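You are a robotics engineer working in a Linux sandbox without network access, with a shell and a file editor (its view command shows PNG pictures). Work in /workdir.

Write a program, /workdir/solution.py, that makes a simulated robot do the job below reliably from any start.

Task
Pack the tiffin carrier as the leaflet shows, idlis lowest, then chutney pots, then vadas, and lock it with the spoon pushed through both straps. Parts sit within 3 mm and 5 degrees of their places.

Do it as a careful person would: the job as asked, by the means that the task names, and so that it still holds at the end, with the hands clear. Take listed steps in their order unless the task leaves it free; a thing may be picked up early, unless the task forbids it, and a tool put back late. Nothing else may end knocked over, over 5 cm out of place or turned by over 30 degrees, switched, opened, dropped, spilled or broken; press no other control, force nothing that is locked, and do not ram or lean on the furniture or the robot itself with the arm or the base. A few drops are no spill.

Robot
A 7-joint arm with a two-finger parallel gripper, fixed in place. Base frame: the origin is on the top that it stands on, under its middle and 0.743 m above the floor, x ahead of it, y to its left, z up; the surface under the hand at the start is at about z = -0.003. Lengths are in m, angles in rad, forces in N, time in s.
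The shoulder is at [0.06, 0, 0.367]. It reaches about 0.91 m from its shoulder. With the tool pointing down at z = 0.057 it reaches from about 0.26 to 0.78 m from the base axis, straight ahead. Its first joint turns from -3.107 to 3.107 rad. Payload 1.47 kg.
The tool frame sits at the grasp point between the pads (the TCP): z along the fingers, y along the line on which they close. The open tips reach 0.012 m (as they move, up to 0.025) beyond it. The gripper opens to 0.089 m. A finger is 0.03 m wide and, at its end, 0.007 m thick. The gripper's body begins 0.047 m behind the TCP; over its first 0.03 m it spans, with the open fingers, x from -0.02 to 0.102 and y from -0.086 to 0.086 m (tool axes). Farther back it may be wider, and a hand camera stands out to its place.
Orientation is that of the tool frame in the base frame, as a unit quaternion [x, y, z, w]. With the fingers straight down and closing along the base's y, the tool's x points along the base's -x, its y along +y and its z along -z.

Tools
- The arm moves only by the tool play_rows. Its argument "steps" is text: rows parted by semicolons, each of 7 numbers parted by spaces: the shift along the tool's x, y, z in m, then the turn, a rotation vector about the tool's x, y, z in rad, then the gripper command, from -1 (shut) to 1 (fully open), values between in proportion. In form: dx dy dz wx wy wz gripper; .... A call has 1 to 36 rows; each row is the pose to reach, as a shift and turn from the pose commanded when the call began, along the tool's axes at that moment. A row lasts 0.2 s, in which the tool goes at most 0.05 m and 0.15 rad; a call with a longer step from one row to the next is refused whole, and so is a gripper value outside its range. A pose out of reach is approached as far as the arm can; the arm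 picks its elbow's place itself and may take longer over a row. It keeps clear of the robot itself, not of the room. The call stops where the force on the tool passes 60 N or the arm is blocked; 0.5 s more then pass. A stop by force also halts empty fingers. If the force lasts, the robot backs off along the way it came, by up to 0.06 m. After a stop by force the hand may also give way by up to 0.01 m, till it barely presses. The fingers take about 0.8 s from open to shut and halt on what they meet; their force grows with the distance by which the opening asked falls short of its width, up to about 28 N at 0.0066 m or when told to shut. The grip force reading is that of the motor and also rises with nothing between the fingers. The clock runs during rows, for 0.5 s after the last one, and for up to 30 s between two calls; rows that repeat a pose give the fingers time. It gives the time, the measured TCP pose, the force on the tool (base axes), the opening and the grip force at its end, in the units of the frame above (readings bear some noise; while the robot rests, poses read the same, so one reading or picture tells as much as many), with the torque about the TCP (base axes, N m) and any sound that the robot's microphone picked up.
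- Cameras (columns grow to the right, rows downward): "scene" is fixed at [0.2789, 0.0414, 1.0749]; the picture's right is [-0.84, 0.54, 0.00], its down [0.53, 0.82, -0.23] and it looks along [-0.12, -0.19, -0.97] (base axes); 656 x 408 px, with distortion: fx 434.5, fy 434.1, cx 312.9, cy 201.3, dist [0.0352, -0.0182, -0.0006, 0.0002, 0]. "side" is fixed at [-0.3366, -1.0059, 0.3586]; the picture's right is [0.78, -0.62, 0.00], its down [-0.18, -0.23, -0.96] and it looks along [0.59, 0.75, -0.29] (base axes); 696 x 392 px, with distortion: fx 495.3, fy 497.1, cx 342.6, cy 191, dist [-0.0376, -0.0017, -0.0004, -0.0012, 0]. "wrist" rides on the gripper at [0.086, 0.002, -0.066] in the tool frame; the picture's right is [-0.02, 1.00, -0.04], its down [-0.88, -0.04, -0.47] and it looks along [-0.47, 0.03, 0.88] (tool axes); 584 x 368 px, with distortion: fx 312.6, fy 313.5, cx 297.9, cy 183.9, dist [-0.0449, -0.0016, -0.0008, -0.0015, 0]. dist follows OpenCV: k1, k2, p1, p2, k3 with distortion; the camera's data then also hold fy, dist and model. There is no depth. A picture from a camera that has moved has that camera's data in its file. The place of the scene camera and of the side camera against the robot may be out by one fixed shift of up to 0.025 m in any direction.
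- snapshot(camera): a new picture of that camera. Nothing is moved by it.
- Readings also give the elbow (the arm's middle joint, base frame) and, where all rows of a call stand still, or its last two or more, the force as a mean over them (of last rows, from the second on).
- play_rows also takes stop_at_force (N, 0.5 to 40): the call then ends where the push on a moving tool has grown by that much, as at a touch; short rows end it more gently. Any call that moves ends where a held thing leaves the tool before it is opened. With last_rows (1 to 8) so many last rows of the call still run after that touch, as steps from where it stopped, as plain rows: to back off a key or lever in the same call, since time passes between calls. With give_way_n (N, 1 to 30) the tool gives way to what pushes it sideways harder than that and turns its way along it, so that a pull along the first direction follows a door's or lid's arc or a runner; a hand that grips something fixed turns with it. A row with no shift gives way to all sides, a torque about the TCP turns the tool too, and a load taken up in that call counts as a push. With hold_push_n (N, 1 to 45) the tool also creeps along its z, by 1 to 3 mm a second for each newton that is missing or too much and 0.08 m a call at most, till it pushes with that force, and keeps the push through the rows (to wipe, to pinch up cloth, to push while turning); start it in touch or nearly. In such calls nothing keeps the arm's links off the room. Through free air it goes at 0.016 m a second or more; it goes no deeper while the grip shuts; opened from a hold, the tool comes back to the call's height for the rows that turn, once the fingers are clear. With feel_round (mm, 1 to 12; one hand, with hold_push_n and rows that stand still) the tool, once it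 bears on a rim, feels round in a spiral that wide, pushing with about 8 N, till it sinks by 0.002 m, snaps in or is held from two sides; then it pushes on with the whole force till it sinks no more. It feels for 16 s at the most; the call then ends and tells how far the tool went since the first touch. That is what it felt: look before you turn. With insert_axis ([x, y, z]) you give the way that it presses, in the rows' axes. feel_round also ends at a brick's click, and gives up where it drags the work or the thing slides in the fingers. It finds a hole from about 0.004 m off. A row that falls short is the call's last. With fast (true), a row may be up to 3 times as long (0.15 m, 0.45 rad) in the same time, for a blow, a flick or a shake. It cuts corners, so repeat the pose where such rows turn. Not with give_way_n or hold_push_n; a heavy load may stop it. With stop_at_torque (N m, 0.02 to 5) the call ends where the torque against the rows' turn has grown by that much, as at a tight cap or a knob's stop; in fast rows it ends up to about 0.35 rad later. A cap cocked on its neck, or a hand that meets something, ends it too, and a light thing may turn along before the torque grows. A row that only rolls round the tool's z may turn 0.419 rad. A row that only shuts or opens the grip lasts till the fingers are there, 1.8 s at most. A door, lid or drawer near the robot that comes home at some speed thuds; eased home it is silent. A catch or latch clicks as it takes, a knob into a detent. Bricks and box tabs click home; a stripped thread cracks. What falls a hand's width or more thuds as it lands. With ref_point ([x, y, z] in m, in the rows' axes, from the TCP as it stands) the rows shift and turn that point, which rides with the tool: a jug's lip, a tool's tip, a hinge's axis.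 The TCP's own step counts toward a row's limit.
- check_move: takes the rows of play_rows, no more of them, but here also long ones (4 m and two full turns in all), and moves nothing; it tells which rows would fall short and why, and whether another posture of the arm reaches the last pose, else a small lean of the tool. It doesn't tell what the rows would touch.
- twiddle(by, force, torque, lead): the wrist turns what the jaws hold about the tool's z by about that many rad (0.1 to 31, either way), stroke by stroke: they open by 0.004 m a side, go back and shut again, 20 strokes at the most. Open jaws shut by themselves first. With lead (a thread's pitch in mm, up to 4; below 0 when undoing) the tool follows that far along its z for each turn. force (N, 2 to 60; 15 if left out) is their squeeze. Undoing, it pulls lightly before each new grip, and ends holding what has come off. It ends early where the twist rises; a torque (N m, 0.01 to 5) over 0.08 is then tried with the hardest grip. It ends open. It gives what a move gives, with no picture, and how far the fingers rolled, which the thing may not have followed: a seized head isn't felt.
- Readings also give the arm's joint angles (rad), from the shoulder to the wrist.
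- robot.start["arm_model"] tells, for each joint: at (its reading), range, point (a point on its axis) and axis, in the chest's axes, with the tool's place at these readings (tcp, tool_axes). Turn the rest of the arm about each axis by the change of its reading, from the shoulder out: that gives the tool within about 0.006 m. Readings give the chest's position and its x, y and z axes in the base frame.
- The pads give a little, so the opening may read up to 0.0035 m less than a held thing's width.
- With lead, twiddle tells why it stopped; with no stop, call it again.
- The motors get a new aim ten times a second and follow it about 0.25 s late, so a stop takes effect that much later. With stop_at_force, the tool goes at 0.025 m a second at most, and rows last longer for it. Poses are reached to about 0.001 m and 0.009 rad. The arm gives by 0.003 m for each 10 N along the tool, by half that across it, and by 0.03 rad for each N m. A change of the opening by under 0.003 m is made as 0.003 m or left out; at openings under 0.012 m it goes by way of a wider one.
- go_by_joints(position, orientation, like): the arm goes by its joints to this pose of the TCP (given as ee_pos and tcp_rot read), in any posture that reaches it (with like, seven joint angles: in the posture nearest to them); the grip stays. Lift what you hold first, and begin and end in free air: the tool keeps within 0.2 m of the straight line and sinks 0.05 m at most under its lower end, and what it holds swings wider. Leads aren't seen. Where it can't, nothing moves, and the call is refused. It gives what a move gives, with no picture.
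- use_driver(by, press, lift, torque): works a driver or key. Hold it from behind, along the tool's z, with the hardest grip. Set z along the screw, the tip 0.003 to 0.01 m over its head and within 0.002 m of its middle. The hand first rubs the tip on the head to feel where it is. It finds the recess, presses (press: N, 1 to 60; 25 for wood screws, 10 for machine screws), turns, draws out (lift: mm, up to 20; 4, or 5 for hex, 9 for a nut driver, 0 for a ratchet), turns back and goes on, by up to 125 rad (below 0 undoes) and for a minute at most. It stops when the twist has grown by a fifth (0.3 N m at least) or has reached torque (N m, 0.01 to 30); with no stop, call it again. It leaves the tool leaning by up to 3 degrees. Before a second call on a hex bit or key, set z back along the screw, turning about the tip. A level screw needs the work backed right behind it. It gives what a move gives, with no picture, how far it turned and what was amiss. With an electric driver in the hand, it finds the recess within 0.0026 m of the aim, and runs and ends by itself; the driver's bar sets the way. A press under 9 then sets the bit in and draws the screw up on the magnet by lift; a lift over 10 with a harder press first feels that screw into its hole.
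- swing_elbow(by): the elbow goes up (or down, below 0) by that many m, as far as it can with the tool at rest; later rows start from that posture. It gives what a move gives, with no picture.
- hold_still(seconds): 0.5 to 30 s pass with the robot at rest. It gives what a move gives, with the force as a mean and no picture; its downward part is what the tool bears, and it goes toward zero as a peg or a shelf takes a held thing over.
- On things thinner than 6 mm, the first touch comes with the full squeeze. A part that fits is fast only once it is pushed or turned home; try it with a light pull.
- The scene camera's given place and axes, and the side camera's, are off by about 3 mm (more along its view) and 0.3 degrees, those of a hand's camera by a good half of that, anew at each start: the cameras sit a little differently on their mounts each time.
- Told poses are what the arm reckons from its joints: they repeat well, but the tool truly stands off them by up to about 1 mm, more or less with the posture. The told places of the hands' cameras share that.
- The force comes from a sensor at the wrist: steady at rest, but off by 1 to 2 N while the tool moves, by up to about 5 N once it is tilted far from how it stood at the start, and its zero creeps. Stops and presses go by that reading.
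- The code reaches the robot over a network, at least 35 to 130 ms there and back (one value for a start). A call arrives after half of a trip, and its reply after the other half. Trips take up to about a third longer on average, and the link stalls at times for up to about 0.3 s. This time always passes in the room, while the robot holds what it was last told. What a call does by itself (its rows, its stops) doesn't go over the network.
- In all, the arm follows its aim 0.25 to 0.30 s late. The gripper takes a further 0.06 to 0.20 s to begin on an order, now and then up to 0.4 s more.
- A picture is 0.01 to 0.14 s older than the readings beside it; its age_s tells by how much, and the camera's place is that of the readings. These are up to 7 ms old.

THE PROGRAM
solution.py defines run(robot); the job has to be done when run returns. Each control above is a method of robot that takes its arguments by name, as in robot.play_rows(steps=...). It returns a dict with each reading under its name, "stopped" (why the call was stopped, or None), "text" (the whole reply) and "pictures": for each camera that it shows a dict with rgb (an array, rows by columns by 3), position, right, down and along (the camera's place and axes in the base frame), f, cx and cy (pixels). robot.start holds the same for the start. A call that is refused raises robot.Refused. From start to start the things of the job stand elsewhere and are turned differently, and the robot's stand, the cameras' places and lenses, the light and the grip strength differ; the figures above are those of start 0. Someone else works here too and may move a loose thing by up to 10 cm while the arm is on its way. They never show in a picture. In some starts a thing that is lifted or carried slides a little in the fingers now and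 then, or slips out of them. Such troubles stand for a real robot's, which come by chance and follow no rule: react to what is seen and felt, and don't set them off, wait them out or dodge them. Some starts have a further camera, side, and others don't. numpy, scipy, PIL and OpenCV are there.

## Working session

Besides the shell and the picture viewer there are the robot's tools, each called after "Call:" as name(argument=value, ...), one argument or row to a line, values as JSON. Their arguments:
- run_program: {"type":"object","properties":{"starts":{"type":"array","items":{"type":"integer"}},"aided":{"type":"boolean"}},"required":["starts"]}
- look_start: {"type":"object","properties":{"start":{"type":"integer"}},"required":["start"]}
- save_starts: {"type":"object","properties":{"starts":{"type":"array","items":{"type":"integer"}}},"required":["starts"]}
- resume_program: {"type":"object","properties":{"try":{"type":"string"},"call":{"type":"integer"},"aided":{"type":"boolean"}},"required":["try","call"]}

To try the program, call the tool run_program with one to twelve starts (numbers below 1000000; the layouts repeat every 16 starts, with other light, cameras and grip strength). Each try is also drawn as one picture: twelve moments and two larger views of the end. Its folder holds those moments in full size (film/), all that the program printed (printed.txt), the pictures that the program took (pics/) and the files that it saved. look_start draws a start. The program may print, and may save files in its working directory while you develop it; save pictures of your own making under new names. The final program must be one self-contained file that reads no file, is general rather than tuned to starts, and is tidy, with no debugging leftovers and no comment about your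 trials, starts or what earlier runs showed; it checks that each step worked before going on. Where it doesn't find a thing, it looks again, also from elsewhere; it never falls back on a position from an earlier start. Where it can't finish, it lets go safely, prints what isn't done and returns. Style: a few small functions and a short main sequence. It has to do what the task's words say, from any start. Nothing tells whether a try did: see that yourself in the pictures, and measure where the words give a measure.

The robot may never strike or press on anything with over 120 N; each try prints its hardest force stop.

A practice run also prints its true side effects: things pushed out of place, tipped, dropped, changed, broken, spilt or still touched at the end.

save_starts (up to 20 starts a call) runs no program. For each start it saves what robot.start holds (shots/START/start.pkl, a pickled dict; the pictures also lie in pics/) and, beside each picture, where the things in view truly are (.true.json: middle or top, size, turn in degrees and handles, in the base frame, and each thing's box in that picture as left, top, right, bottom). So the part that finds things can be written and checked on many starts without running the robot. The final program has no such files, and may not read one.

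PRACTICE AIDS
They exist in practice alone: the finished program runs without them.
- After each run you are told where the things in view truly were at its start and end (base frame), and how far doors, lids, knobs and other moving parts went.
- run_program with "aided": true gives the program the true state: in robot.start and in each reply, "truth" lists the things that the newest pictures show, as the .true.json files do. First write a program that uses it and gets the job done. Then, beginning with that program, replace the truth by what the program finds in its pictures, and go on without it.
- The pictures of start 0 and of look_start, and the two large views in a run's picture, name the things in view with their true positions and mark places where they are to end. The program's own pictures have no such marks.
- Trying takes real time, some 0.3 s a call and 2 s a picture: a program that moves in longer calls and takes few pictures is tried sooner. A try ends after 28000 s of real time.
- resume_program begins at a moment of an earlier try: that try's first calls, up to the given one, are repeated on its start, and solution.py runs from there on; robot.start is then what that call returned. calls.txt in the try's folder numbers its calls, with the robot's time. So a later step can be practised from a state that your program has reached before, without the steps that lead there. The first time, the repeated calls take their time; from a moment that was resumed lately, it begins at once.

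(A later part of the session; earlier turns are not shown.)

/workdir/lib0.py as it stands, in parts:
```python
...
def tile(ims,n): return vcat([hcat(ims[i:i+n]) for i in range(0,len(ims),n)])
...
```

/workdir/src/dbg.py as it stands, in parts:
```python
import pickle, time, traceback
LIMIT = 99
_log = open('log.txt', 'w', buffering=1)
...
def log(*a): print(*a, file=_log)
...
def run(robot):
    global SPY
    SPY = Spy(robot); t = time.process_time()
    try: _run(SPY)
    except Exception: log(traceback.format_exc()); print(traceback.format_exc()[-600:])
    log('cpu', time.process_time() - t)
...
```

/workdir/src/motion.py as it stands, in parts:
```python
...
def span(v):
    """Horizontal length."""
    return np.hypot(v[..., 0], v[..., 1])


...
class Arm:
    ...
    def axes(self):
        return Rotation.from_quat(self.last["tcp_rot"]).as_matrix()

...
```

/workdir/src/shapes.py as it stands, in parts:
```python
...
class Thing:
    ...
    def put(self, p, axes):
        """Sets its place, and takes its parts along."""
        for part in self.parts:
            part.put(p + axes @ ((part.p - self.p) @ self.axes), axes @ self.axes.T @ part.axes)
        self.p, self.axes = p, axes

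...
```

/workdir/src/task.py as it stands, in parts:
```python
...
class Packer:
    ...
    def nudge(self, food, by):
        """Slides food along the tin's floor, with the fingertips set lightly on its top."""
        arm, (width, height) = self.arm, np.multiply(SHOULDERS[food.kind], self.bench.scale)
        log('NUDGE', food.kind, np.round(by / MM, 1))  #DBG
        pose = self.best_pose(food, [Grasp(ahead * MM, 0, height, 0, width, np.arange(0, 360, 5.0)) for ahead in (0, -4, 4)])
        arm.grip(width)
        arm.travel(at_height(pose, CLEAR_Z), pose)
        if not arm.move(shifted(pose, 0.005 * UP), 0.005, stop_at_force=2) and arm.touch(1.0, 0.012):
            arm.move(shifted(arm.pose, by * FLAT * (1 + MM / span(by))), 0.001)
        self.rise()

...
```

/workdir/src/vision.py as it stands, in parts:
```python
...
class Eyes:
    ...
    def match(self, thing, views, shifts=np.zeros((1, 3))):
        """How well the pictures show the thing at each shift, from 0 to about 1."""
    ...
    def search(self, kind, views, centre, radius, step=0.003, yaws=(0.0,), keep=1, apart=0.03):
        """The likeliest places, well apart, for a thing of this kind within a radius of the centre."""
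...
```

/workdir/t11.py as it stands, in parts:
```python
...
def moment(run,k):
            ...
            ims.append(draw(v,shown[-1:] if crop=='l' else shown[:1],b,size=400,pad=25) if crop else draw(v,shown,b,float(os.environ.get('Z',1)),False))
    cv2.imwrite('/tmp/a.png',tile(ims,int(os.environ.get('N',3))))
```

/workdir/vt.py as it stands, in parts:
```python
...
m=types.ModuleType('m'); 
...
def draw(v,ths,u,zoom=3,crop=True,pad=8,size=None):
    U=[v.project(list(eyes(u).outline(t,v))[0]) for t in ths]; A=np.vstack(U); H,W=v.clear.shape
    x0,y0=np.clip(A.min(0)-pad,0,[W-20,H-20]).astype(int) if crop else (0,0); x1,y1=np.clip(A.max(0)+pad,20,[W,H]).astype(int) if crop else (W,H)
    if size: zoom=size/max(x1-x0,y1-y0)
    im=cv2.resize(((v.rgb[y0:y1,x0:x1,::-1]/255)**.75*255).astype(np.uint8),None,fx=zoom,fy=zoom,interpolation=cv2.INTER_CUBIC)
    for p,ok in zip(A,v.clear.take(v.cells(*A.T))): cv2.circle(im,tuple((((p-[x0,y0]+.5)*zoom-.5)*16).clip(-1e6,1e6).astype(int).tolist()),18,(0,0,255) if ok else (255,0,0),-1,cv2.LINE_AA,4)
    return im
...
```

Call:
run_program(
  starts=[6,8,10,11,12,14,15,37],
  aided=true,
)

```text
start 6: the program ran to its end; ended at 833 s after 635 calls; force stops 0; side effects: none; picture: runs/026_start6/film.png
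truly, at the start (base frame, m): tiffin frame middle [0.3, -0.345, 0.079], turned -178.0 degrees; tiffin tin middle [0.336, -0.131, 0.02], turned 166.0 degrees; tiffin tin middle [0.195, -0.128, 0.02], turned -32.0 degrees; tiffin tin middle [0.339, 0.004, 0.02], turned -179.0 degrees; tiffin lid middle [0.208, 0.013, 0.011], turned 134.0 degrees; idli middle [0.331, -0.537, 0.008], turned 56.0 degrees; idli middle [0.339, -0.59, 0.008], turned 79.0 degrees; idli middle [0.197, -0.616, 0.008], turned 86.0 degrees; idli middle [0.213, -0.537, 0.008], turned 161.0 degrees; chutney pot middle [0.282, -0.617, 0.012], turned 33.0 degrees; chutney pot middle [0.338, -0.663, 0.012], turned -26.0 degrees; chutney pot middle [0.359, -0.717, 0.012], turned -155.0 degrees; vada middle [0.369, -0.456, 0.004], turned -111.0 degrees; vada middle [0.2, -0.725, 0.008], turned 109.0 degrees; vada middle [0.275, -0.682, 0.008], turned 161.0 degrees; tiffin handle middle [-0.008, -0.66, 0.018], turned -82.0 degrees
truly, at the end (base frame, m): tiffin frame middle [0.307, -0.348, 0.079], turned -169.0 degrees; tiffin tin middle [0.306, -0.346, 0.059], turned 144.0 degrees; tiffin tin middle [0.195, -0.128, 0.02], turned -32.0 degrees; tiffin tin middle [0.306, -0.346, 0.02], turned 152.0 degrees; tiffin lid middle [0.208, 0.013, 0.011], turned 134.0 degrees; idli middle [0.306, -0.318, 0.013], turned -172.0 degrees; idli middle [0.274, -0.342, 0.014], turned -172.0 degrees; idli middle [0.314, -0.364, 0.013], turned 147.0 degrees; idli middle [0.281, -0.375, 0.018], turned 133.0 degrees; chutney pot middle [0.282, -0.617, 0.012], turned 33.0 degrees; chutney pot middle [0.338, -0.663, 0.012], turned -26.0 degrees; chutney pot middle [0.359, -0.717, 0.012], turned -155.0 degrees; vada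 middle [0.369, -0.456, 0.004], turned -111.0 degrees; vada middle [0.2, -0.725, 0.008], turned 109.0 degrees; vada middle [0.275, -0.682, 0.008], turned 161.0 degrees; tiffin handle middle [-0.008, -0.66, 0.018], turned -82.0 degrees
Starting over with the tin: the carrier is not to be seen
Starting over with the tin: the tin is not where it was
Starting over with the tin: the tin is not where it was
Starting over with the tin: the tin is not where it was
Starting over with the tin: the tin is not where it was
Starting over with the tin: the tin is not where it was
Stopped, as the tin does not get into place. Not packed: tin, pot, pot, pot, tin, vada, vada, vada, lid, handle, spoon

start 8: the program ran to its end; ended at 733 s after 508 calls; force stops 0; side effects: tiffin idli3 is still touched; picture: runs/026_start8/film.png
truly, at the start (base frame, m): tiffin frame middle [0.3, -0.216, 0.077], turned 77.0 degrees; tiffin tin middle [0.375, 0.052, 0.02], turned -25.0 degrees; tiffin tin middle [0.241, 0.027, 0.02], turned -40.0 degrees; tiffin tin middle [0.347, 0.183, 0.02], turned -30.0 degrees; tiffin lid middle [0.214, 0.179, 0.012], turned -38.0 degrees; idli middle [0.427, -0.193, 0.004], turned -156.0 degrees; idli middle [0.458, -0.431, 0.008], turned 177.0 degrees; idli middle [0.34, -0.521, 0.008], turned -64.0 degrees; idli middle [0.444, -0.556, 0.008], turned 66.0 degrees; chutney pot middle [0.4, -0.452, 0.013], turned 57.0 degrees; chutney pot middle [0.322, -0.377, 0.013], turned 79.0 degrees; chutney pot middle [0.468, -0.493, 0.013], turned -31.0 degrees; vada middle [0.396, -0.262, 0.004], turned -91.0 degrees; vada middle [0.338, -0.451, 0.008], turned -129.0 degrees; vada middle [0.39, -0.545, 0.008], turned -116.0 degrees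; tiffin handle middle [0.276, -0.467, 0.022], turned 90.0 degrees
truly, at the end (base frame, m): tiffin frame middle [0.301, -0.217, 0.077], turned 77.0 degrees; tiffin tin middle [0.303, -0.218, 0.02], turned -100.0 degrees; tiffin tin middle [0.241, 0.027, 0.02], turned -40.0 degrees; tiffin tin middle [0.347, 0.183, 0.02], turned -30.0 degrees; tiffin lid middle [0.214, 0.179, 0.012], turned -38.0 degrees; idli middle [0.274, -0.234, 0.014], turned 90.0 degrees; idli middle [0.317, -0.248, 0.014], turned 121.0 degrees; idli middle [0.284, -0.19, 0.014], turned 101.0 degrees; idli middle [0.264, -0.209, 0.345], turned 150.0 degrees; chutney pot middle [0.4, -0.452, 0.013], turned 57.0 degrees; chutney pot middle [0.322, -0.377, 0.013], turned 79.0 degrees; chutney pot middle [0.468, -0.493, 0.013], turned -31.0 degrees; vada middle [0.396, -0.262, 0.004], turned -91.0 degrees; vada middle [0.338, -0.451, 0.008], turned -129.0 degrees; vada middle [0.39, -0.545, 0.008], turned -116.0 degrees; tiffin handle middle [0.288, -0.495, 0.022], turned 89.0 degrees
solution.py:423: RuntimeWarning: overflow encountered in cast
  pixels = pixels.astype(np.float32)
solution.py:576: RuntimeWarning: overflow encountered in multiply
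  facing, above = ((view.p - points) * out).sum(1), (view.p - points) @ up
  return umr_sum(a, axis, dtype, out, keepdims, initial, where)
solution.py:578: RuntimeWarning: invalid value encountered in multiply
  graze = np.arctan2(-b * facing, a * above)
solution.py:580: RuntimeWarning: invalid value encountered in multiply
  shown = (edges[:, 8] == BOTH) | (edges[:, 8] * facing > 0.08 * above)
solution.py:593: RuntimeWarning: invalid value encountered in cast
  layers = np.r_[np.round(heading(way) / 180 * BINS) % BINS, patches[:, 3]].astype(np.int32)
solution.py:595: RuntimeWarning: overflow encountered in cast
  x, y, z = map(np.add.outer, np.float32(view.matrix @ shifts.T), np.float32(view.matrix @ (points - view.p).T))
solution.py:597: RuntimeWarning: invalid value encountered in divide
  cells = view.cells(x / z, y / z)
solution.py:490: RuntimeWarning: invalid value encountered in cast
  return np.clip(y + 0.5, 0, height - 1).astype(np.int32) * width + np.clip(x + 0.5, 0, width - 1).astype(np.int32)
5)
           ~~~~~~~~~~^^^^^^^^^^^^^^^^^^^^^^^^^^^^^^^^^^
  File "solution.py", line 787, in track
    self.fit([thing], views, (3, rise, tilt, 0 if thing.kind in ROUND else 2))
    ~~~~~~~~^^^^^^^^^^^^^^^^^^^^^^^^^^^^^^^^^^^^^^^^^^^^^^^^^^^^^^^^^^^^^^^^^^
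  File "solution.py", line 630, in fit
    thing.score = self.match(thing, views)[0]
                  ~~~~~~~~~~^^^^^^^^^^^^^^
  File "solution.py", line 598, in match
    clear = view.clear.take(cells) | (thing.kind == "fingers")
            ~~~~~~~~~~~~~~~^^^^^^^
IndexError: index -2147483648 is out of bounds for axis 0 with size 214912

start 10: the program ran to its end; ended at 680 s after 469 calls; force stops 0; side effects: tiffin idli0 is still touched; picture: runs/026_start10/film.png
truly, at the start (base frame, m): tiffin frame middle [0.377, -0.276, 0.078], turned -77.0 degrees; tiffin tin middle [0.196, 0.11, 0.021], turned 72.0 degrees; tiffin tin middle [0.22, -0.026, 0.021], turned -27.0 degrees; tiffin tin middle [0.326, 0.149, 0.021], turned 16.0 degrees; tiffin lid middle [0.364, -0.009, 0.012], turned 149.0 degrees; idli middle [0.502, -0.407, 0.008], turned 64.0 degrees; idli middle [0.38, -0.413, 0.008], turned -162.0 degrees; idli middle [0.492, -0.533, 0.008], turned 5.0 degrees; idli middle [0.344, -0.513, 0.008], turned -172.0 degrees; chutney pot middle [0.432, -0.501, 0.013], turned 65.0 degrees; chutney pot middle [0.439, -0.583, 0.013], turned 56.0 degrees; chutney pot middle [0.352, -0.617, 0.013], turned 37.0 degrees; vada middle [0.445, -0.435, 0.008], turned -94.0 degrees; vada middle [0.506, -0.476, 0.008], turned -31.0 degrees; vada middle [0.498, -0.61, 0.008], turned -149.0 degrees; tiffin handle middle [0.18, -0.546, 0.018], turned -95.0 degrees
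truly, at the end (base frame, m): tiffin frame middle [0.383, -0.285, 0.078], turned -75.0 degrees; tiffin tin middle [0.196, 0.11, 0.021], turned 72.0 degrees; tiffin tin middle [0.22, -0.026, 0.021], turned -27.0 degrees; tiffin tin middle [0.382, -0.286, 0.02], turned -49.0 degrees; tiffin lid middle [0.364, -0.009, 0.012], turned 149.0 degrees; idli middle [0.331, -0.27, 0.344], turned 132.0 degrees; idli middle [0.409, -0.3, 0.014], turned 42.0 degrees; idli middle [0.359, -0.309, 0.014], turned -26.0 degrees; idli middle [0.353, -0.269, 0.014], turned -149.0 degrees; chutney pot middle [0.432, -0.501, 0.013], turned 65.0 degrees; chutney pot middle [0.439, -0.583, 0.013], turned 56.0 degrees; chutney pot middle [0.352, -0.617, 0.013], turned 37.0 degrees; vada middle [0.445, -0.435, 0.008], turned -94.0 degrees; vada middle [0.506, -0.476, 0.008], turned -31.0 degrees; vada middle [0.498, -0.61, 0.008], turned -149.0 degrees; tiffin handle middle [0.18, -0.546, 0.018], turned -95.0 degrees
Not done: the idli sits 11 mm from its place
solution.py:423: RuntimeWarning: overflow encountered in cast
  pixels = pixels.astype(np.float32)
solution.py:576: RuntimeWarning: overflow encountered in multiply
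  facing, above = ((view.p - points) * out).sum(1), (view.p - points) @ up
  return umr_sum(a, axis, dtype, out, keepdims, initial, where)
solution.py:578: RuntimeWarning: invalid value encountered in multiply
  graze = np.arctan2(-b * facing, a * above)
solution.py:580: RuntimeWarning: invalid value encountered in multiply
  shown = (edges[:, 8] == BOTH) | (edges[:, 8] * facing > 0.08 * above)
solution.py:565: RuntimeWarning: overflow encountered in multiply
  crossing = q + (eye - q) * (z - q[:, 2:]) / (eye[2] - q[:, 2:])
solution.py:490: RuntimeWarning: invalid value encountered in cast
  return np.clip(y + 0.5, 0, height - 1).astype(np.int32) * width + np.clip(x + 0.5, 0, width - 1).astype(np.int32)
 File "solution.py", line 798, in track_carrier
    return self.track(self.carrier, views, radius, 0.5)
           ~~~~~~~~~~^^^^^^^^^^^^^^^^^^^^^^^^^^^^^^^^^^
  File "solution.py", line 787, in track
    self.fit([thing], views, (3, rise, tilt, 0 if thing.kind in ROUND else 2))
    ~~~~~~~~^^^^^^^^^^^^^^^^^^^^^^^^^^^^^^^^^^^^^^^^^^^^^^^^^^^^^^^^^^^^^^^^^^
  File "solution.py", line 614, in fit
    if view.clear.take(view.cells(*view.project(points).T)).any():
       ~~~~~~~~~~~~~~~^^^^^^^^^^^^^^^^^^^^^^^^^^^^^^^^^^^^^
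IndexError: index -2147483648 is out of bounds for axis 0 with size 214912

start 11: the program ran to its end; ended at 746 s after 543 calls; force stops 0; side effects: none; picture: runs/026_start11/film.png
truly, at the start (base frame, m): tiffin frame middle [0.295, 0.092, 0.085], turned 140.0 degrees; tiffin tin middle [0.359, 0.344, 0.024], turned -1.0 degrees; tiffin tin middle [0.21, 0.348, 0.024], turned 171.0 degrees; tiffin tin middle [0.362, 0.497, 0.024], turned 74.0 degrees; tiffin lid middle [0.207, 0.499, 0.015], turned -85.0 degrees; idli middle [0.258, -0.305, 0.011], turned -105.0 degrees; idli middle [0.383, -0.184, 0.011], turned 110.0 degrees; idli middle [0.266, -0.134, 0.011], turned -64.0 degrees; idli middle [0.407, -0.243, 0.011], turned -98.0 degrees; chutney pot middle [0.406, -0.117, 0.016], turned 121.0 degrees; chutney pot middle [0.258, -0.21, 0.016], turned 79.0 degrees; chutney pot middle [0.386, -0.318, 0.016], turned 112.0 degrees; vada middle [0.321, -0.15, 0.011], turned -13.0 degrees; vada middle [0.329, -0.212, 0.011], turned 119.0 degrees; vada middle [0.324, -0.273, 0.011], turned 158.0 degrees; tiffin handle middle [0.206, -0.208, 0.026], turned 88.0 degrees
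truly, at the end (base frame, m): tiffin frame middle [0.296, 0.093, 0.085], turned 139.0 degrees; tiffin tin middle [0.297, 0.094, 0.024], turned -83.0 degrees; tiffin tin middle [0.296, 0.094, 0.065], turned 70.0 degrees; tiffin tin middle [0.362, 0.497, 0.024], turned 74.0 degrees; tiffin lid middle [0.207, 0.499, 0.015], turned -85.0 degrees; idli middle [0.299, 0.06, 0.017], turned -133.0 degrees; idli middle [0.263, 0.092, 0.017], turned -77.0 degrees; idli middle [0.295, 0.126, 0.017], turned -150.0 degrees; idli middle [0.33, 0.096, 0.017], turned -96.0 degrees; chutney pot middle [0.406, -0.117, 0.016], turned 121.0 degrees; chutney pot middle [0.258, -0.21, 0.016], turned 79.0 degrees; chutney pot middle [0.266, 0.099, 0.063], turned -40.0 degrees; vada middle [0.321, -0.15, 0.011], turned -13.0 degrees; vada middle [0.329, -0.212, 0.011], turned 119.0 degrees; vada middle [0.324, -0.273, 0.011], turned 158.0 degrees; tiffin handle middle [0.206, -0.208, 0.026], turned 88.0 degrees
Starting over with the idli: the idli is not where it was
Starting over with the pot: the carrier is not to be seen
Stopped, as the pot is not to be found. Not packed: pot, pot, pot, tin, vada, vada, vada, lid, handle, spoon

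start 12: the program ran to its end; ended at 759 s after 526 calls; force stops 0; side effects: none; picture: runs/026_start12/film.png
truly, at the start (base frame, m): tiffin frame middle [0.35, 0.298, 0.083], turned 174.0 degrees; tiffin tin middle [0.252, 0.089, 0.025], turned 19.0 degrees; tiffin tin middle [0.221, -0.055, 0.025], turned 61.0 degrees; tiffin tin middle [0.412, -0.07, 0.025], turned 161.0 degrees; tiffin lid middle [0.409, 0.082, 0.016], turned -153.0 degrees; idli middle [0.298, 0.674, 0.012], turned 147.0 degrees; idli middle [0.354, 0.659, 0.012], turned 155.0 degrees; idli middle [0.438, 0.537, 0.012], turned -176.0 degrees; idli middle [0.447, 0.477, 0.012], turned 25.0 degrees; chutney pot middle [0.446, 0.656, 0.017], turned -89.0 degrees; chutney pot middle [0.453, 0.6, 0.017], turned 164.0 degrees; chutney pot middle [0.295, 0.475, 0.017], turned 17.0 degrees; vada middle [0.379, 0.592, 0.012], turned 167.0 degrees; vada middle [0.307, 0.574, 0.012], turned -14.0 degrees; vada middle [0.356, 0.503, 0.012], turned -143.0 degrees; tiffin handle middle [0.257, 0.574, 0.026], turned 91.0 degrees
truly, at the end (base frame, m): tiffin frame middle [0.349, 0.3, 0.083], turned 174.0 degrees; tiffin tin middle [0.252, 0.089, 0.025], turned 19.0 degrees; tiffin tin middle [0.221, -0.055, 0.025], turned 61.0 degrees; tiffin tin middle [0.349, 0.302, 0.025], turned -154.0 degrees; tiffin lid middle [0.409, 0.082, 0.016], turned -153.0 degrees; idli middle [0.37, 0.277, 0.018], turned 39.0 degrees; idli middle [0.325, 0.282, 0.018], turned 6.0 degrees; idli middle [0.376, 0.323, 0.018], turned 143.0 degrees; idli middle [0.327, 0.327, 0.018], turned -145.0 degrees; chutney pot middle [0.446, 0.656, 0.017], turned -89.0 degrees; chutney pot middle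 [0.453, 0.6, 0.017], turned 164.0 degrees; chutney pot middle [0.295, 0.475, 0.017], turned 17.0 degrees; vada middle [0.379, 0.592, 0.012], turned 167.0 degrees; vada middle [0.307, 0.574, 0.012], turned -14.0 degrees; vada middle [0.356, 0.503, 0.012], turned -143.0 degrees; tiffin handle middle [0.257, 0.574, 0.026], turned 91.0 degrees
solution.py:423: RuntimeWarning: overflow encountered in cast
  pixels = pixels.astype(np.float32)
solution.py:595: RuntimeWarning: overflow encountered in cast
  x, y, z = map(np.add.outer, np.float32(view.matrix @ shifts.T), np.float32(view.matrix @ (points - view.p).T))
solution.py:597: RuntimeWarning: invalid value encountered in divide
  cells = view.cells(x / z, y / z)
solution.py:490: RuntimeWarning: invalid value encountered in cast
  return np.clip(y + 0.5, 0, height - 1).astype(np.int32) * width + np.clip(x + 0.5, 0, width - 1).astype(np.int32)
5)
           ~~~~~~~~~~^^^^^^^^^^^^^^^^^^^^^^^^^^^^^^^^^^
  File "solution.py", line 787, in track
    self.fit([thing], views, (3, rise, tilt, 0 if thing.kind in ROUND else 2))
    ~~~~~~~~^^^^^^^^^^^^^^^^^^^^^^^^^^^^^^^^^^^^^^^^^^^^^^^^^^^^^^^^^^^^^^^^^^
  File "solution.py", line 630, in fit
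    thing.score = self.match(thing, views)[0]
                  ~~~~~~~~~~^^^^^^^^^^^^^^
  File "solution.py", line 598, in match
    clear = view.clear.take(cells) | (thing.kind == "fingers")
            ~~~~~~~~~~~~~~~^^^^^^^
IndexError: index -2147483648 is out of bounds for axis 0 with size 214912

start 14: the program ran to its end; ended at 509 s after 373 calls; force stops 0; side effects: none; picture: runs/026_start14/film.png
truly, at the start (base frame, m): tiffin frame middle [0.414, 0.197, 0.076], turned -111.0 degrees; tiffin tin middle [0.608, 0.541, 0.019], turned -80.0 degrees; tiffin tin middle [0.655, 0.32, 0.019], turned -59.0 degrees; tiffin tin middle [0.735, 0.442, 0.019], turned 1.0 degrees; tiffin lid middle [0.512, 0.41, 0.01], turned -69.0 degrees; idli middle [0.554, 0.094, 0.002], turned -164.0 degrees; idli middle [0.433, -0.082, 0.006], turned -21.0 degrees; idli middle [0.331, -0.165, 0.006], turned -34.0 degrees; idli middle [0.328, 0.009, 0.006], turned -106.0 degrees; chutney pot middle [0.355, -0.219, 0.011], turned 151.0 degrees; chutney pot middle [0.25, -0.153, 0.011], turned -169.0 degrees; chutney pot middle [0.359, -0.109, 0.011], turned -119.0 degrees; vada middle [0.481, 0.036, 0.002], turned 171.0 degrees; vada middle [0.399, -0.167, 0.006], turned -40.0 degrees; vada middle [0.289, -0.084, 0.006], turned 66.0 degrees; tiffin handle middle [0.244, -0.051, 0.02], turned 65.0 degrees
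truly, at the end (base frame, m): tiffin frame middle [0.412, 0.194, 0.076], turned -107.0 degrees; tiffin tin middle [0.608, 0.541, 0.019], turned -80.0 degrees; tiffin tin middle [0.411, 0.195, 0.018], turned -46.0 degrees; tiffin tin middle [0.735, 0.442, 0.019], turned 1.0 degrees; tiffin lid middle [0.512, 0.41, 0.01], turned -69.0 degrees; idli middle [0.395, 0.225, 0.012], turned -72.0 degrees; idli middle [0.43, 0.168, 0.012], turned -84.0 degrees; idli middle [0.382, 0.181, 0.012], turned 43.0 degrees; idli middle [0.328, 0.009, 0.006], turned -106.0 degrees; chutney pot middle [0.355, -0.219, 0.011], turned 151.0 degrees; chutney pot middle [0.25, -0.153, 0.011], turned -169.0 degrees; chutney pot middle [0.359, -0.109, 0.011], turned -119.0 degrees; vada middle [0.481, 0.036, 0.002], turned 171.0 degrees; vada middle [0.399, -0.167, 0.006], turned -40.0 degrees; vada middle [0.289, -0.084, 0.006], turned 66.0 degrees; tiffin handle middle [0.244, -0.051, 0.02], turned 65.0 degrees
Starting over with the idli: the idli is not where it was put
Starting over with the idli: something is in the way of the idli
Stopped, as the idli is not to be found. Not packed: idli, idli, tin, pot, pot, pot, tin, vada, vada, vada, lid, handle, spoon

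start 15: the program ran to its end; ended at 824 s after 582 calls; force stops 0; side effects: none; picture: runs/026_start15/film.png
truly, at the start (base frame, m): tiffin frame middle [0.337, -0.283, 0.072], turned -82.0 degrees; tiffin tin middle [0.218, 0.048, 0.016], turned 15.0 degrees; tiffin tin middle [0.367, -0.072, 0.016], turned -157.0 degrees; tiffin tin middle [0.372, 0.065, 0.016], turned 14.0 degrees; tiffin lid middle [0.218, -0.088, 0.008], turned 125.0 degrees; idli middle [0.484, -0.278, 0.0], turned 172.0 degrees; idli middle [0.398, -0.529, 0.004], turned 120.0 degrees; idli middle [0.536, -0.543, 0.004], turned -134.0 degrees; idli middle [0.467, -0.614, 0.004], turned -143.0 degrees; chutney pot middle [0.46, -0.539, 0.008], turned -89.0 degrees; chutney pot middle [0.521, -0.616, 0.008], turned -35.0 degrees; chutney pot middle [0.409, -0.624, 0.008], turned 65.0 degrees; vada middle [0.46, -0.43, 0.004], turned -141.0 degrees; vada middle [0.393, -0.466, 0.004], turned -140.0 degrees; vada middle [0.504, -0.485, 0.004], turned 108.0 degrees; tiffin handle middle [0.342, -0.554, 0.017], turned 90.0 degrees
truly, at the end (base frame, m): tiffin frame middle [0.316, -0.282, 0.072], turned -79.0 degrees; tiffin tin middle [0.218, 0.048, 0.016], turned 15.0 degrees; tiffin tin middle [0.314, -0.281, 0.016], turned 175.0 degrees; tiffin tin middle [0.372, 0.065, 0.016], turned 14.0 degrees; tiffin lid middle [0.218, -0.088, 0.008], turned 125.0 degrees; idli middle [0.289, -0.263, 0.009], turned -175.0 degrees; idli middle [0.296, -0.308, 0.009], turned -11.0 degrees; idli middle [0.536, -0.543, 0.004], turned -134.0 degrees; idli middle [0.467, -0.614, 0.004], turned -143.0 degrees; chutney pot middle [0.46, -0.539, 0.008], turned -89.0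 degrees; chutney pot middle [0.521, -0.616, 0.008], turned -35.0 degrees; chutney pot middle [0.409, -0.624, 0.008], turned 65.0 degrees; vada middle [0.46, -0.43, 0.004], turned -141.0 degrees; vada middle [0.393, -0.466, 0.004], turned -140.0 degrees; vada middle [0.504, -0.485, 0.004], turned 108.0 degrees; tiffin handle middle [0.342, -0.554, 0.017], turned 90.0 degrees
Not done: the idli sits 6 mm from its place
Starting over with the idli: the carrier is not to be seen
Stopped, as the idli is not to be found. Not packed: idli, idli, idli, tin, pot, pot, pot, tin, vada, vada, vada, lid, handle, spoon

start 37: the program ran to its end; ended at 611 s after 449 calls; force stops 0; side effects: none; picture: runs/026_start37/film.png
truly, at the start (base frame, m): tiffin frame middle [0.247, 0.013, 0.09], turned -174.0 degrees; tiffin tin middle [0.159, 0.361, 0.025], turned 156.0 degrees; tiffin tin middle [0.184, 0.216, 0.025], turned -79.0 degrees; tiffin tin middle [0.316, 0.374, 0.025], turned 59.0 degrees; tiffin lid middle [0.328, 0.223, 0.015], turned 124.0 degrees; idli middle [0.391, 0.019, 0.007], turned 109.0 degrees; idli middle [0.416, -0.323, 0.012], turned -36.0 degrees; idli middle [0.302, -0.17, 0.012], turned -135.0 degrees; idli middle [0.243, -0.176, 0.012], turned -143.0 degrees; chutney pot middle [0.373, -0.161, 0.017], turned 26.0 degrees; chutney pot middle [0.341, -0.228, 0.017], turned 77.0 degrees; chutney pot middle [0.339, -0.313, 0.017], turned 34.0 degrees; vada middle [0.275, -0.326, 0.012], turned -20.0 degrees; vada middle [0.412, -0.251, 0.012], turned 140.0 degrees; vada middle [0.257, -0.244, 0.012], turned -111.0 degrees; tiffin handle middle [0.2, -0.269, 0.027], turned 105.0 degrees
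truly, at the end (base frame, m): tiffin frame middle [0.247, 0.014, 0.09], turned -174.0 degrees; tiffin tin middle [0.159, 0.361, 0.025], turned 156.0 degrees; tiffin tin middle [0.184, 0.216, 0.025], turned -79.0 degrees; tiffin tin middle [0.246, 0.015, 0.026], turned 45.0 degrees; tiffin lid middle [0.328, 0.223, 0.015], turned 124.0 degrees; idli middle [0.391, 0.019, 0.007], turned 109.0 degrees; idli middle [0.224, -0.013, 0.018], turned 85.0 degrees; idli middle [0.268, 0.043, 0.018], turned -64.0 degrees; idli middle [0.219, 0.037, 0.018], turned -121.0 degrees; chutney pot middle [0.373, -0.161, 0.017], turned 26.0 degrees; chutney pot middle [0.341, -0.228, 0.017], turned 77.0 degrees; chutney pot middle [0.339, -0.313, 0.017], turned 34.0 degrees; vada middle [0.275, -0.326, 0.012], turned -20.0 degrees; vada middle [0.412, -0.251, 0.012], turned 140.0 degrees; vada middle [0.257, -0.244, 0.012], turned -111.0 degrees; tiffin handle middle [0.2, -0.269, 0.027], turned 105.0 degrees
Starting over with the idli: out of reach
Starting over with the idli: something is in the way of the idli
Starting over with the idli: something is in the way of the idli
Starting over with the idli: out of reach
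Stopped, as the idli is not to be found. Not packed: idli, idli, tin, pot, pot, pot, tin, vada, vada, vada, lid, handle, spoon
```

```bash
cd /workdir && python3 - <<'E'
s=open('src/shapes.py').read()
s=s.replace('''        for part in self.parts:
            part.put(p + axes @ ((part.p - self.p) @ self.axes), axes @ self.axes.T @ part.axes)
''','''        change = Rotation.from_matrix(axes @ self.axes.T).as_matrix()
        for part in self.parts:
            part.put(p + change @ (part.p - self.p), change @ part.axes)
''')
open('src/shapes.py','w').write(s)
E
cat > sq <<'E'
#!/usr/bin/env python3
import sys,glob,re
for d in sorted(glob.glob(f'/workdir/runs/{sys.argv[1]}*'),key=lambda s:int(s.split('start')[1])):
    out=[]
    for seg in open(d+'/log.txt').read().split('\nPLAN ')[1:]:
        S=re.findall(r'squeeze (\S+) (\S+)',seg)
        if S: A=[float(b) for b in re.findall(r' g[\d.]+/([\d.]+)',seg.split('FELL')[0])]; out.append('%s%d:%s/%.1f/%.0f'%(seg[0],len(S),S[-1][0],float(S[-1][1]),max(A)))
    print(d.split('start')[1]+':',' '.join(out))
E
cat > fd <<'E'
#!/usr/bin/env python3
# fd RUN kind [n]: food placements and nudges
import sys,glob,re
for d in sorted(glob.glob(f'/workdir/runs/{sys.argv[1]}'),key=lambda s:int(s.split('start')[1])):
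    for seg in [s for s in open(d+'/log.txt').read().split('\nPLAN ')[1:] if s.startswith(sys.argv[2])][:int((sys.argv+[9])[3])]:
        L=seg.split('\n'); x=re.search(r' c(\S+) \[(.*?)\] \[(.*?)\]',L[0]); g=list(map(float,x[2].split())); h=list(map(float,x[3].split())); o=['c%s a%.0f l%.0f y%.0f d%.0f'%(x[1],g[0]*1000,g[3],h[2],h[3]*1000)]
        for l in L:
            if l[:4] in('SLID','LOW ','FELL','NUDG','TROU'): o.append(l[:60].replace('ERR ','').replace(' tilt0','').replace(sys.argv[2],''))
            if l.startswith('RESULT'): o.append(re.sub(r'RESULT \w+ seen \[.*?\] ','R',l).replace('TRUE ','').replace(' tilt0',''))
        print(re.sub(' +',' ',' '.join([d.split('start')[1],re.search(r'#\d+',seg)[0],' '.join(o[:9])])).replace('[ ','[').replace(' ]',']'))
E
chmod +x fd; ./sq 026; ./fd '026*' idli 3 | cut -c1-260
```

```text
6: i1:-0.6/1.2/2 i1:-0.6/1.0/1 i2:-1.3/1.3/2 i4:-2.4/0.9/2
8: i2:-1.0/0.7/1 i2:-1.3/1.1/2 i3:-1.7/1.5/2 i2:-1.0/1.5/2
10: i2:-1.3/1.3/2 i2:-1.0/1.4/2 i2:-1.0/1.6/2 i3:-1.7/1.5/2
11: i2:-1.3/1.4/2 i1:-0.6/0.9/1 i2:-1.3/1.4/2 i2:-1.0/1.6/2
12: i3:-2.0/0.9/2 i2:-1.0/1.0/1 i2:-1.3/0.9/2 i4:-2.1/1.1/2
14: i2:-1.3/1.0/1 i2:-1.3/0.7/1 i2:-1.3/0.9/9
15: i2:-1.3/0.9/1 i2:-1.3/0.8/1
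37: i1:-0.6/1.1/1 i3:-1.4/1.4/2 i2:-1.3/1.8/16 i3:-2.0/1.3/2
6 #79 c0.7 a6 l6 y210 d0 LOW 0.2 [0.3 -0. 0.1] FELL [0.3 -0. 0.1] R3.2 [-1.3 -0.7 0.3] 1.5 NUDGE [3. -0.9 0.] R0.8 [-1.3 -0.7 0.3] 1.5
6 #142 c5.9 a6 l6 y330 d13 LOW 0.1 [-1. -0.3 0.1] FELL [-1. -1.3 13.1] R1.8 [-0.3 0.7 0.3] 0.9 NUDGE [-0.7 -1.7 0.] R1.0 [-1.3 -1.3 0.3] 1.9
6 #215 c7.5 a6 l6 y30 d16 LOW 0.3 [0. 0. -0.5] FELL [2. -3. 16.5] R5.1 [-2.7 2.7 0.3] 3.9 NUDGE [4.1 -3.1 0.] R4.5 [-3.1 2.1 0.3] 3.8 NUDGE [3.7 -2.7 0.] R0.7 [0.9 0.1 0.3] 0.9
8 #77 c1.9 a6 l6 y210 d0 SLID LOW 0.3 [-0.6 0.4 0.2] FELL [-0.6 0.4 0.2] R0.6 [0.4 -1.2 -0.4] 1.3
8 #130 c7.7 a6 l12 y320 d16 LOW 0.1 [0.3 0.3 -1.] FELL [0.3 0.3 16.] R1.2 [-0.8 0.4 -0.4] 0.9 NUDGE [-2.6 1.7 -0.] R3.1 [-2.8 2.4 -0.4] 3.7 NUDGE [2.9 -1.2 0.] R0.6 [0.2 0.4 -0.4] 0.6 NUDGE [-1.8 0.8 -0.]
8 #353 c7.7 a6 l12 y40 d16 LOW 0.0 [-0.3 -0. -0.1] FELL [0.7 -1. 15.9] R3.9 [-1.4 1.2 -0.4] 1.9 NUDGE [1.9 -3.4 -0.] R0.3 [-0.4 -4.8 -0.4] 4.8
10 #76 c2.7 a-6 l-14 y40 d0 LOW 0.3 [-0.3 0.4 -0.8] FELL [-0.3 0.4 0.2] R0.9 [-0.3 -0.7 -0.5] 0.9
10 #125 c6.5 a6 l6 y330 d13 LOW 0.0 [0.1 -0.5 -1.1] FELL [1.1 -1.5 12.9] R1.7 [-1.3 0.7 -0.5] 1.6
10 #174 c12.4 a6 l6 y30 d16 LOW 0.1 [-0.6 -0. -0.] FELL [4.4 4. 16.] R6.2 [-3.7 -5.3 -0.5] 6.5 NUDGE [3.8 4.9 -0.] R1.9 [-0.7 1.7 -0.5] 1.9 NUDGE [1. -1.6 -0.] R1.6 [-0.7 0.7 -0.5] 1.1 NUDGE [1.9 -0.1 0.]
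11 #77 c3.4 a6 l6 y210 d0 TROUBLE the is not where it was FELL [-3.3 -30.5 -0.1]
11 #108 c3.4 a6 l6 y210 d0 LOW -0.1 [0. -0.4 -0.8] FELL [0. -0.4 0.2] R0.5 [0.1 0.9 -0.1] 0.9
11 #157 c6.2 a0 l12 y325 d6 LOW -0.1 [-0.4 0.1 0.3] FELL [-1.4 0.1 6.3] R1.4 [1.1 0.1 -0.1] 1.1
12 #76 c2.3 a-6 l-14 y40 d0 LOW 0.1 [0.3 -0.3 0.1] FELL [0.3 -0.3 0.1] R1.7 [-0.1 0.2 0.3] 0.3
12 #135 c5.0 a6 l6 y330 d10 LOW -0.0 [0.5 0.1 -0.1] FELL [1.5 1.1 9.9] R0.8 [-1.2 -0.1 0.3] 1.2
12 #184 c7.1 a6 l6 y30 d16 LOW -0.5 [0.3 0.4 -0.6] FELL [-0.7 5.4 15.4] R3.9 [0.1 -4.2 0.3] 4.2 NUDGE [-0.2 3.9 0.] R1.2 [0.1 1.8 0.3] 1.9 NUDGE [-0.4 -1.8 -0.] R0.0 [-0.9 0.8 0.3] 1.3
14 #77 c0.7 a6 l6 y210 d0 LOW 0.5 [0.6 0.4 -0.7] FELL [0.6 0.4 0.3] R2.0 [-0.2 1.2 0.5] 1.3 NUDGE [-0.9 1.8 -0.] R0.9 [-1.2 2.2 0.5] 2.6
14 #154 c7.8 a-6 l-14 y140 d16 SLID LOW 0.4 [2.8 0. 1.3] FELL [0.8 0. 16.3] R1.3 [-1.2 0.8 0.5] 1.5
14 #207 c7.7 a6 l6 y35 d16 LOW 0.6 [-0.5 0.7 -0.4] FELL [-4.5 -1.3 16.6] TROUBLE the is not where it was put FELL [-4.5 -1.3 -0.4]
15 #77 c3.1 a-6 l-14 y40 d0 LOW 0.3 [-0.7 0.7 -1.3] FELL [-0.7 0.7 -0.3] R2.6 [-1.5 -0.5 -0.3] 1.6 NUDGE [-0.1 2.6 0.] R11.1 [5.5 4.5 -0.3] 7.2 NUDGE [-10.3 -4.2 -0.] R8.1 [2.5 3.5 -0.3] 4.3 NUDGE [-7.7 -2.6 0.]
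15 #340 c5.1 a6 l6 y330 d10 LOW 0.0 [0.6 0.2 -1.3] FELL [0.6 2.2 9.7] R2.0 [-1.4 -1.8 -0.3] 2.3 NUDGE [-4.4 -1.5 0.] R2.7 [-2.4 -0.8 -0.3] 2.5 NUDGE [-5.8 -2. -0.] R2.4 [-2.8 -0.5 -0.3] 2.9 NUDGE [-4. -0.7 0.]
37 #77 c2.6 a6 l0 y215 d0 LOW 0.6 [0.2 -0.2 0.2] FELL [0.2 -0.2 1.2] R0.7 [-1.2 0.6 -0.7] 1.5
37 #125 c7.9 a0 l-14 y145 d10 LOW -0.1 [0. 0. 0.5] FELL [-2. -2. 10.5] R1.9 [-0.6 1.8 -0.7] 2.0 NUDGE [-0.4 -1.8 0.] TROUBLE out of reach FELL [0.8 -0.1 0.]
37 #215 c16.9 a0 l-14 y145 d10 TROUBLE something is in the way of the FELL [-0.1 -1.2 0.1]
```

```bash
cd /workdir && sed -i 's/by \* FLAT \* (1 + MM \/ span(by))/by * FLAT/' src/task.py && sed -i 's/^LIMIT = 99/LIMIT = 99\nimport warnings; warnings.simplefilter("error", RuntimeWarning)/; s/print(traceback.format_exc()\[-600:\])/print(traceback.format_exc()[-200:])/' src/dbg.py && ./mk task.py dbg.py; grep -E "^(track|LOST|RESULT|PLAN)" runs/026_start6/log.txt | head -22 | sed -E 's/ +/ /g' | cut -c1-150
```

```text
PLAN tin[338.2 3.3 -2.2] y0.0 t0.0 s0.38 c0.0 [-0. -0.0579 0.0194 0. 0.0029] [190. 0.014 330. 0. ]
track tin[338.8 3.4 -2. ] y0.0 t0.0 s0.37 by [0.6 0.1 0.1] ERR [-0.2 -0.6 -0. ] tilt0 was0.34 +0
track tin[338.5 3.8 -1.6] y0.0 t0.0 s0.41 by [-0.2 0.3 0.4] ERR [-0.5 -0.2 0.4] tilt0 was0.31 +0
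track tin[338.2 4.9 -1.4] y0.0 t0.0 s0.51 by [-0.3 0.9 0.2] ERR [ 0.2 -0.1 0.6] tilt0 was0.35 +0
track tin[ 299.7 -344.9 193.3] y-37.8 t0.2 s0.46 by [-0.5 -0.2 -0.4] ERR [-0.3 0.1 0.3] tilt0 was0.40 +0
track frame[ 299.2 -345.3 -6.2] y-178.2 t0.0 s0.42 by [-0.2 0.2 -0. ] ERR [-0.8 -0.3 -0.2] tilt0 dyaw-0.2 was0.40 +1
track frame[ 299.2 -345. -6.2] y-178.0 t0.0 s0.37 by [ 0. 0.3 -0. ] ERR [-0.8 -0. -0.2] tilt0 dyaw0.0 was0.36 +1
track frame[ 299.2 -345. -6.3] y-178.0 t0.0 s0.37 by [-0. 0. -0.] ERR [-0.8 -0. -0.3] tilt0 dyaw0.0 was0.37 +0
track tin[ 298.2 -345.7 -2.3] y-37.8 t0.0 s0.33 by [-1.3 -0.4 0.1] ERR [-0.8 0.3 -0.3] tilt0 was0.30 +0
RESULT tin seen [-1. -0.7 0.1] 1.2 TRUE [-1. -1. 0.1] 1.4 tilt0
PLAN idli[ 212.5 -537.7 -2.2] y-0.0 t0.0 s0.70 c0.7 [0.006 0. 0.0054 6. 0.0405] [105. 0.014 210. 0. ]
track idli[ 212.5 -537. -2.1] y-0.0 t0.0 s0.70 by [-0.1 0.6 0. ] ERR [-0.5 -0. -0.1] tilt0 was0.64 +0
track idli[ 212.6 -537.1 -2.1] y-0.0 t0.0 s0.69 by [ 0.1 -0.1 0.1] ERR [-0.4 -0.1 -0.1] tilt0 was0.69 +0
track idli[ 275.7 -368.8 193.3] y-73.1 t0.3 s0.56 by [-0.5 -0.1 0.6] ERR [-0.3 0.2 0.3] tilt0 was0.56 +0
track frame[ 299.6 -345.4 -6.2] y-178.1 t0.0 s0.30 by [ 0.4 -0.4 0. ] ERR [-0.4 -0.4 -0.2] tilt0 dyaw-0.1 was0.28 +2
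track frame[ 299. -345. -6.2] y-178.0 t0.0 s0.40 by [-0.6 0.4 0. ] ERR [-1. 0. -0.2] tilt0 dyaw-0.0 was0.33 +2
track frame[ 299. -345. -6.2] y-178.0 t0.0 s0.38 by [ 0. -0. -0.] ERR [-1. 0. -0.2] tilt0 dyaw-0.0 was0.38 +0
track tin[ 297.8 -345.6 -2.2] y-37.8 t0.0 s0.36 by [-0.2 0.1 0.1] ERR [-1.2 0.4 -0.2] tilt0 was0.35 +0
track idli[ 273.7 -367.6 3.5] y-73.2 t0.0 s0.49 by [-3.7 1.4 -0. ] ERR [-3.3 1.4 -0.5] tilt0 was0.46 +0
RESULT idli seen [-3. 0.9 -0. ] 3.2 TRUE [-1.3 -0.7 0.3] 1.5 tilt0
track frame[ 297.9 -345.2 -6.2] y-177.9 t0.0 s0.38 by [-1.1 -0.2 0. ] ERR [-1.1 -0.2 -0.2] tilt0 dyaw0.1 was0.35 +2
track frame[ 297.9 -345.2 -6.2] y-177.9 t0.0 s0.38 by [-0. -0. -0.] ERR [-1.1 -0.2 -0.2] tilt0 dyaw0.1 was0.38 +0
```

```bash
cd /workdir && cat > t15.py <<'E'
from vt import *
import t11
# t15 glob kind limit: overhead food tracks with error above limit
ims=[]; E=[]
for d in sorted(glob.glob('/workdir/runs/'+sys.argv[1])):
    run=d.split('/')[-1]; Ls=open(d+'/log.txt').read().split('\n'); k=0
    for i,l in enumerate(Ls):
        if ' snap ' in l: k=int(l.split()[-1][1:])
        if re.match('(RESULT|AGAIN) '+sys.argv[2],l) and 'ERR' in Ls[i-1] and k<int(os.environ.get('K',999)):
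            e=np.array(re.search(r'ERR \[(.*?)\]',Ls[i-1])[1].split(),float); E.append((m.span(e),run,k))
print(len(E),np.percentile([e[0] for e in E],[50,75,90,95,100]))
for e,run,k in sorted(E)[::-1][:6]:
    print(run,k,'%.1f'%e); b,v,shown=t11.moment(run,k); ims.append(draw(v,[t for t in shown if t.kind==sys.argv[2]],b,size=330,pad=35))
cv2.imwrite('/tmp/a.png',tile(ims,3))
E
K=28 python3 t15.py '026*' idli
```

```text
35 [1.08 2.45 3.34 3.53 3.91]
026_start15 20 3.9
026_start6 19 3.6
026_start15 21 3.5
026_start15 26 3.5
026_start15 22 3.1
026_start15 25 3.1
```

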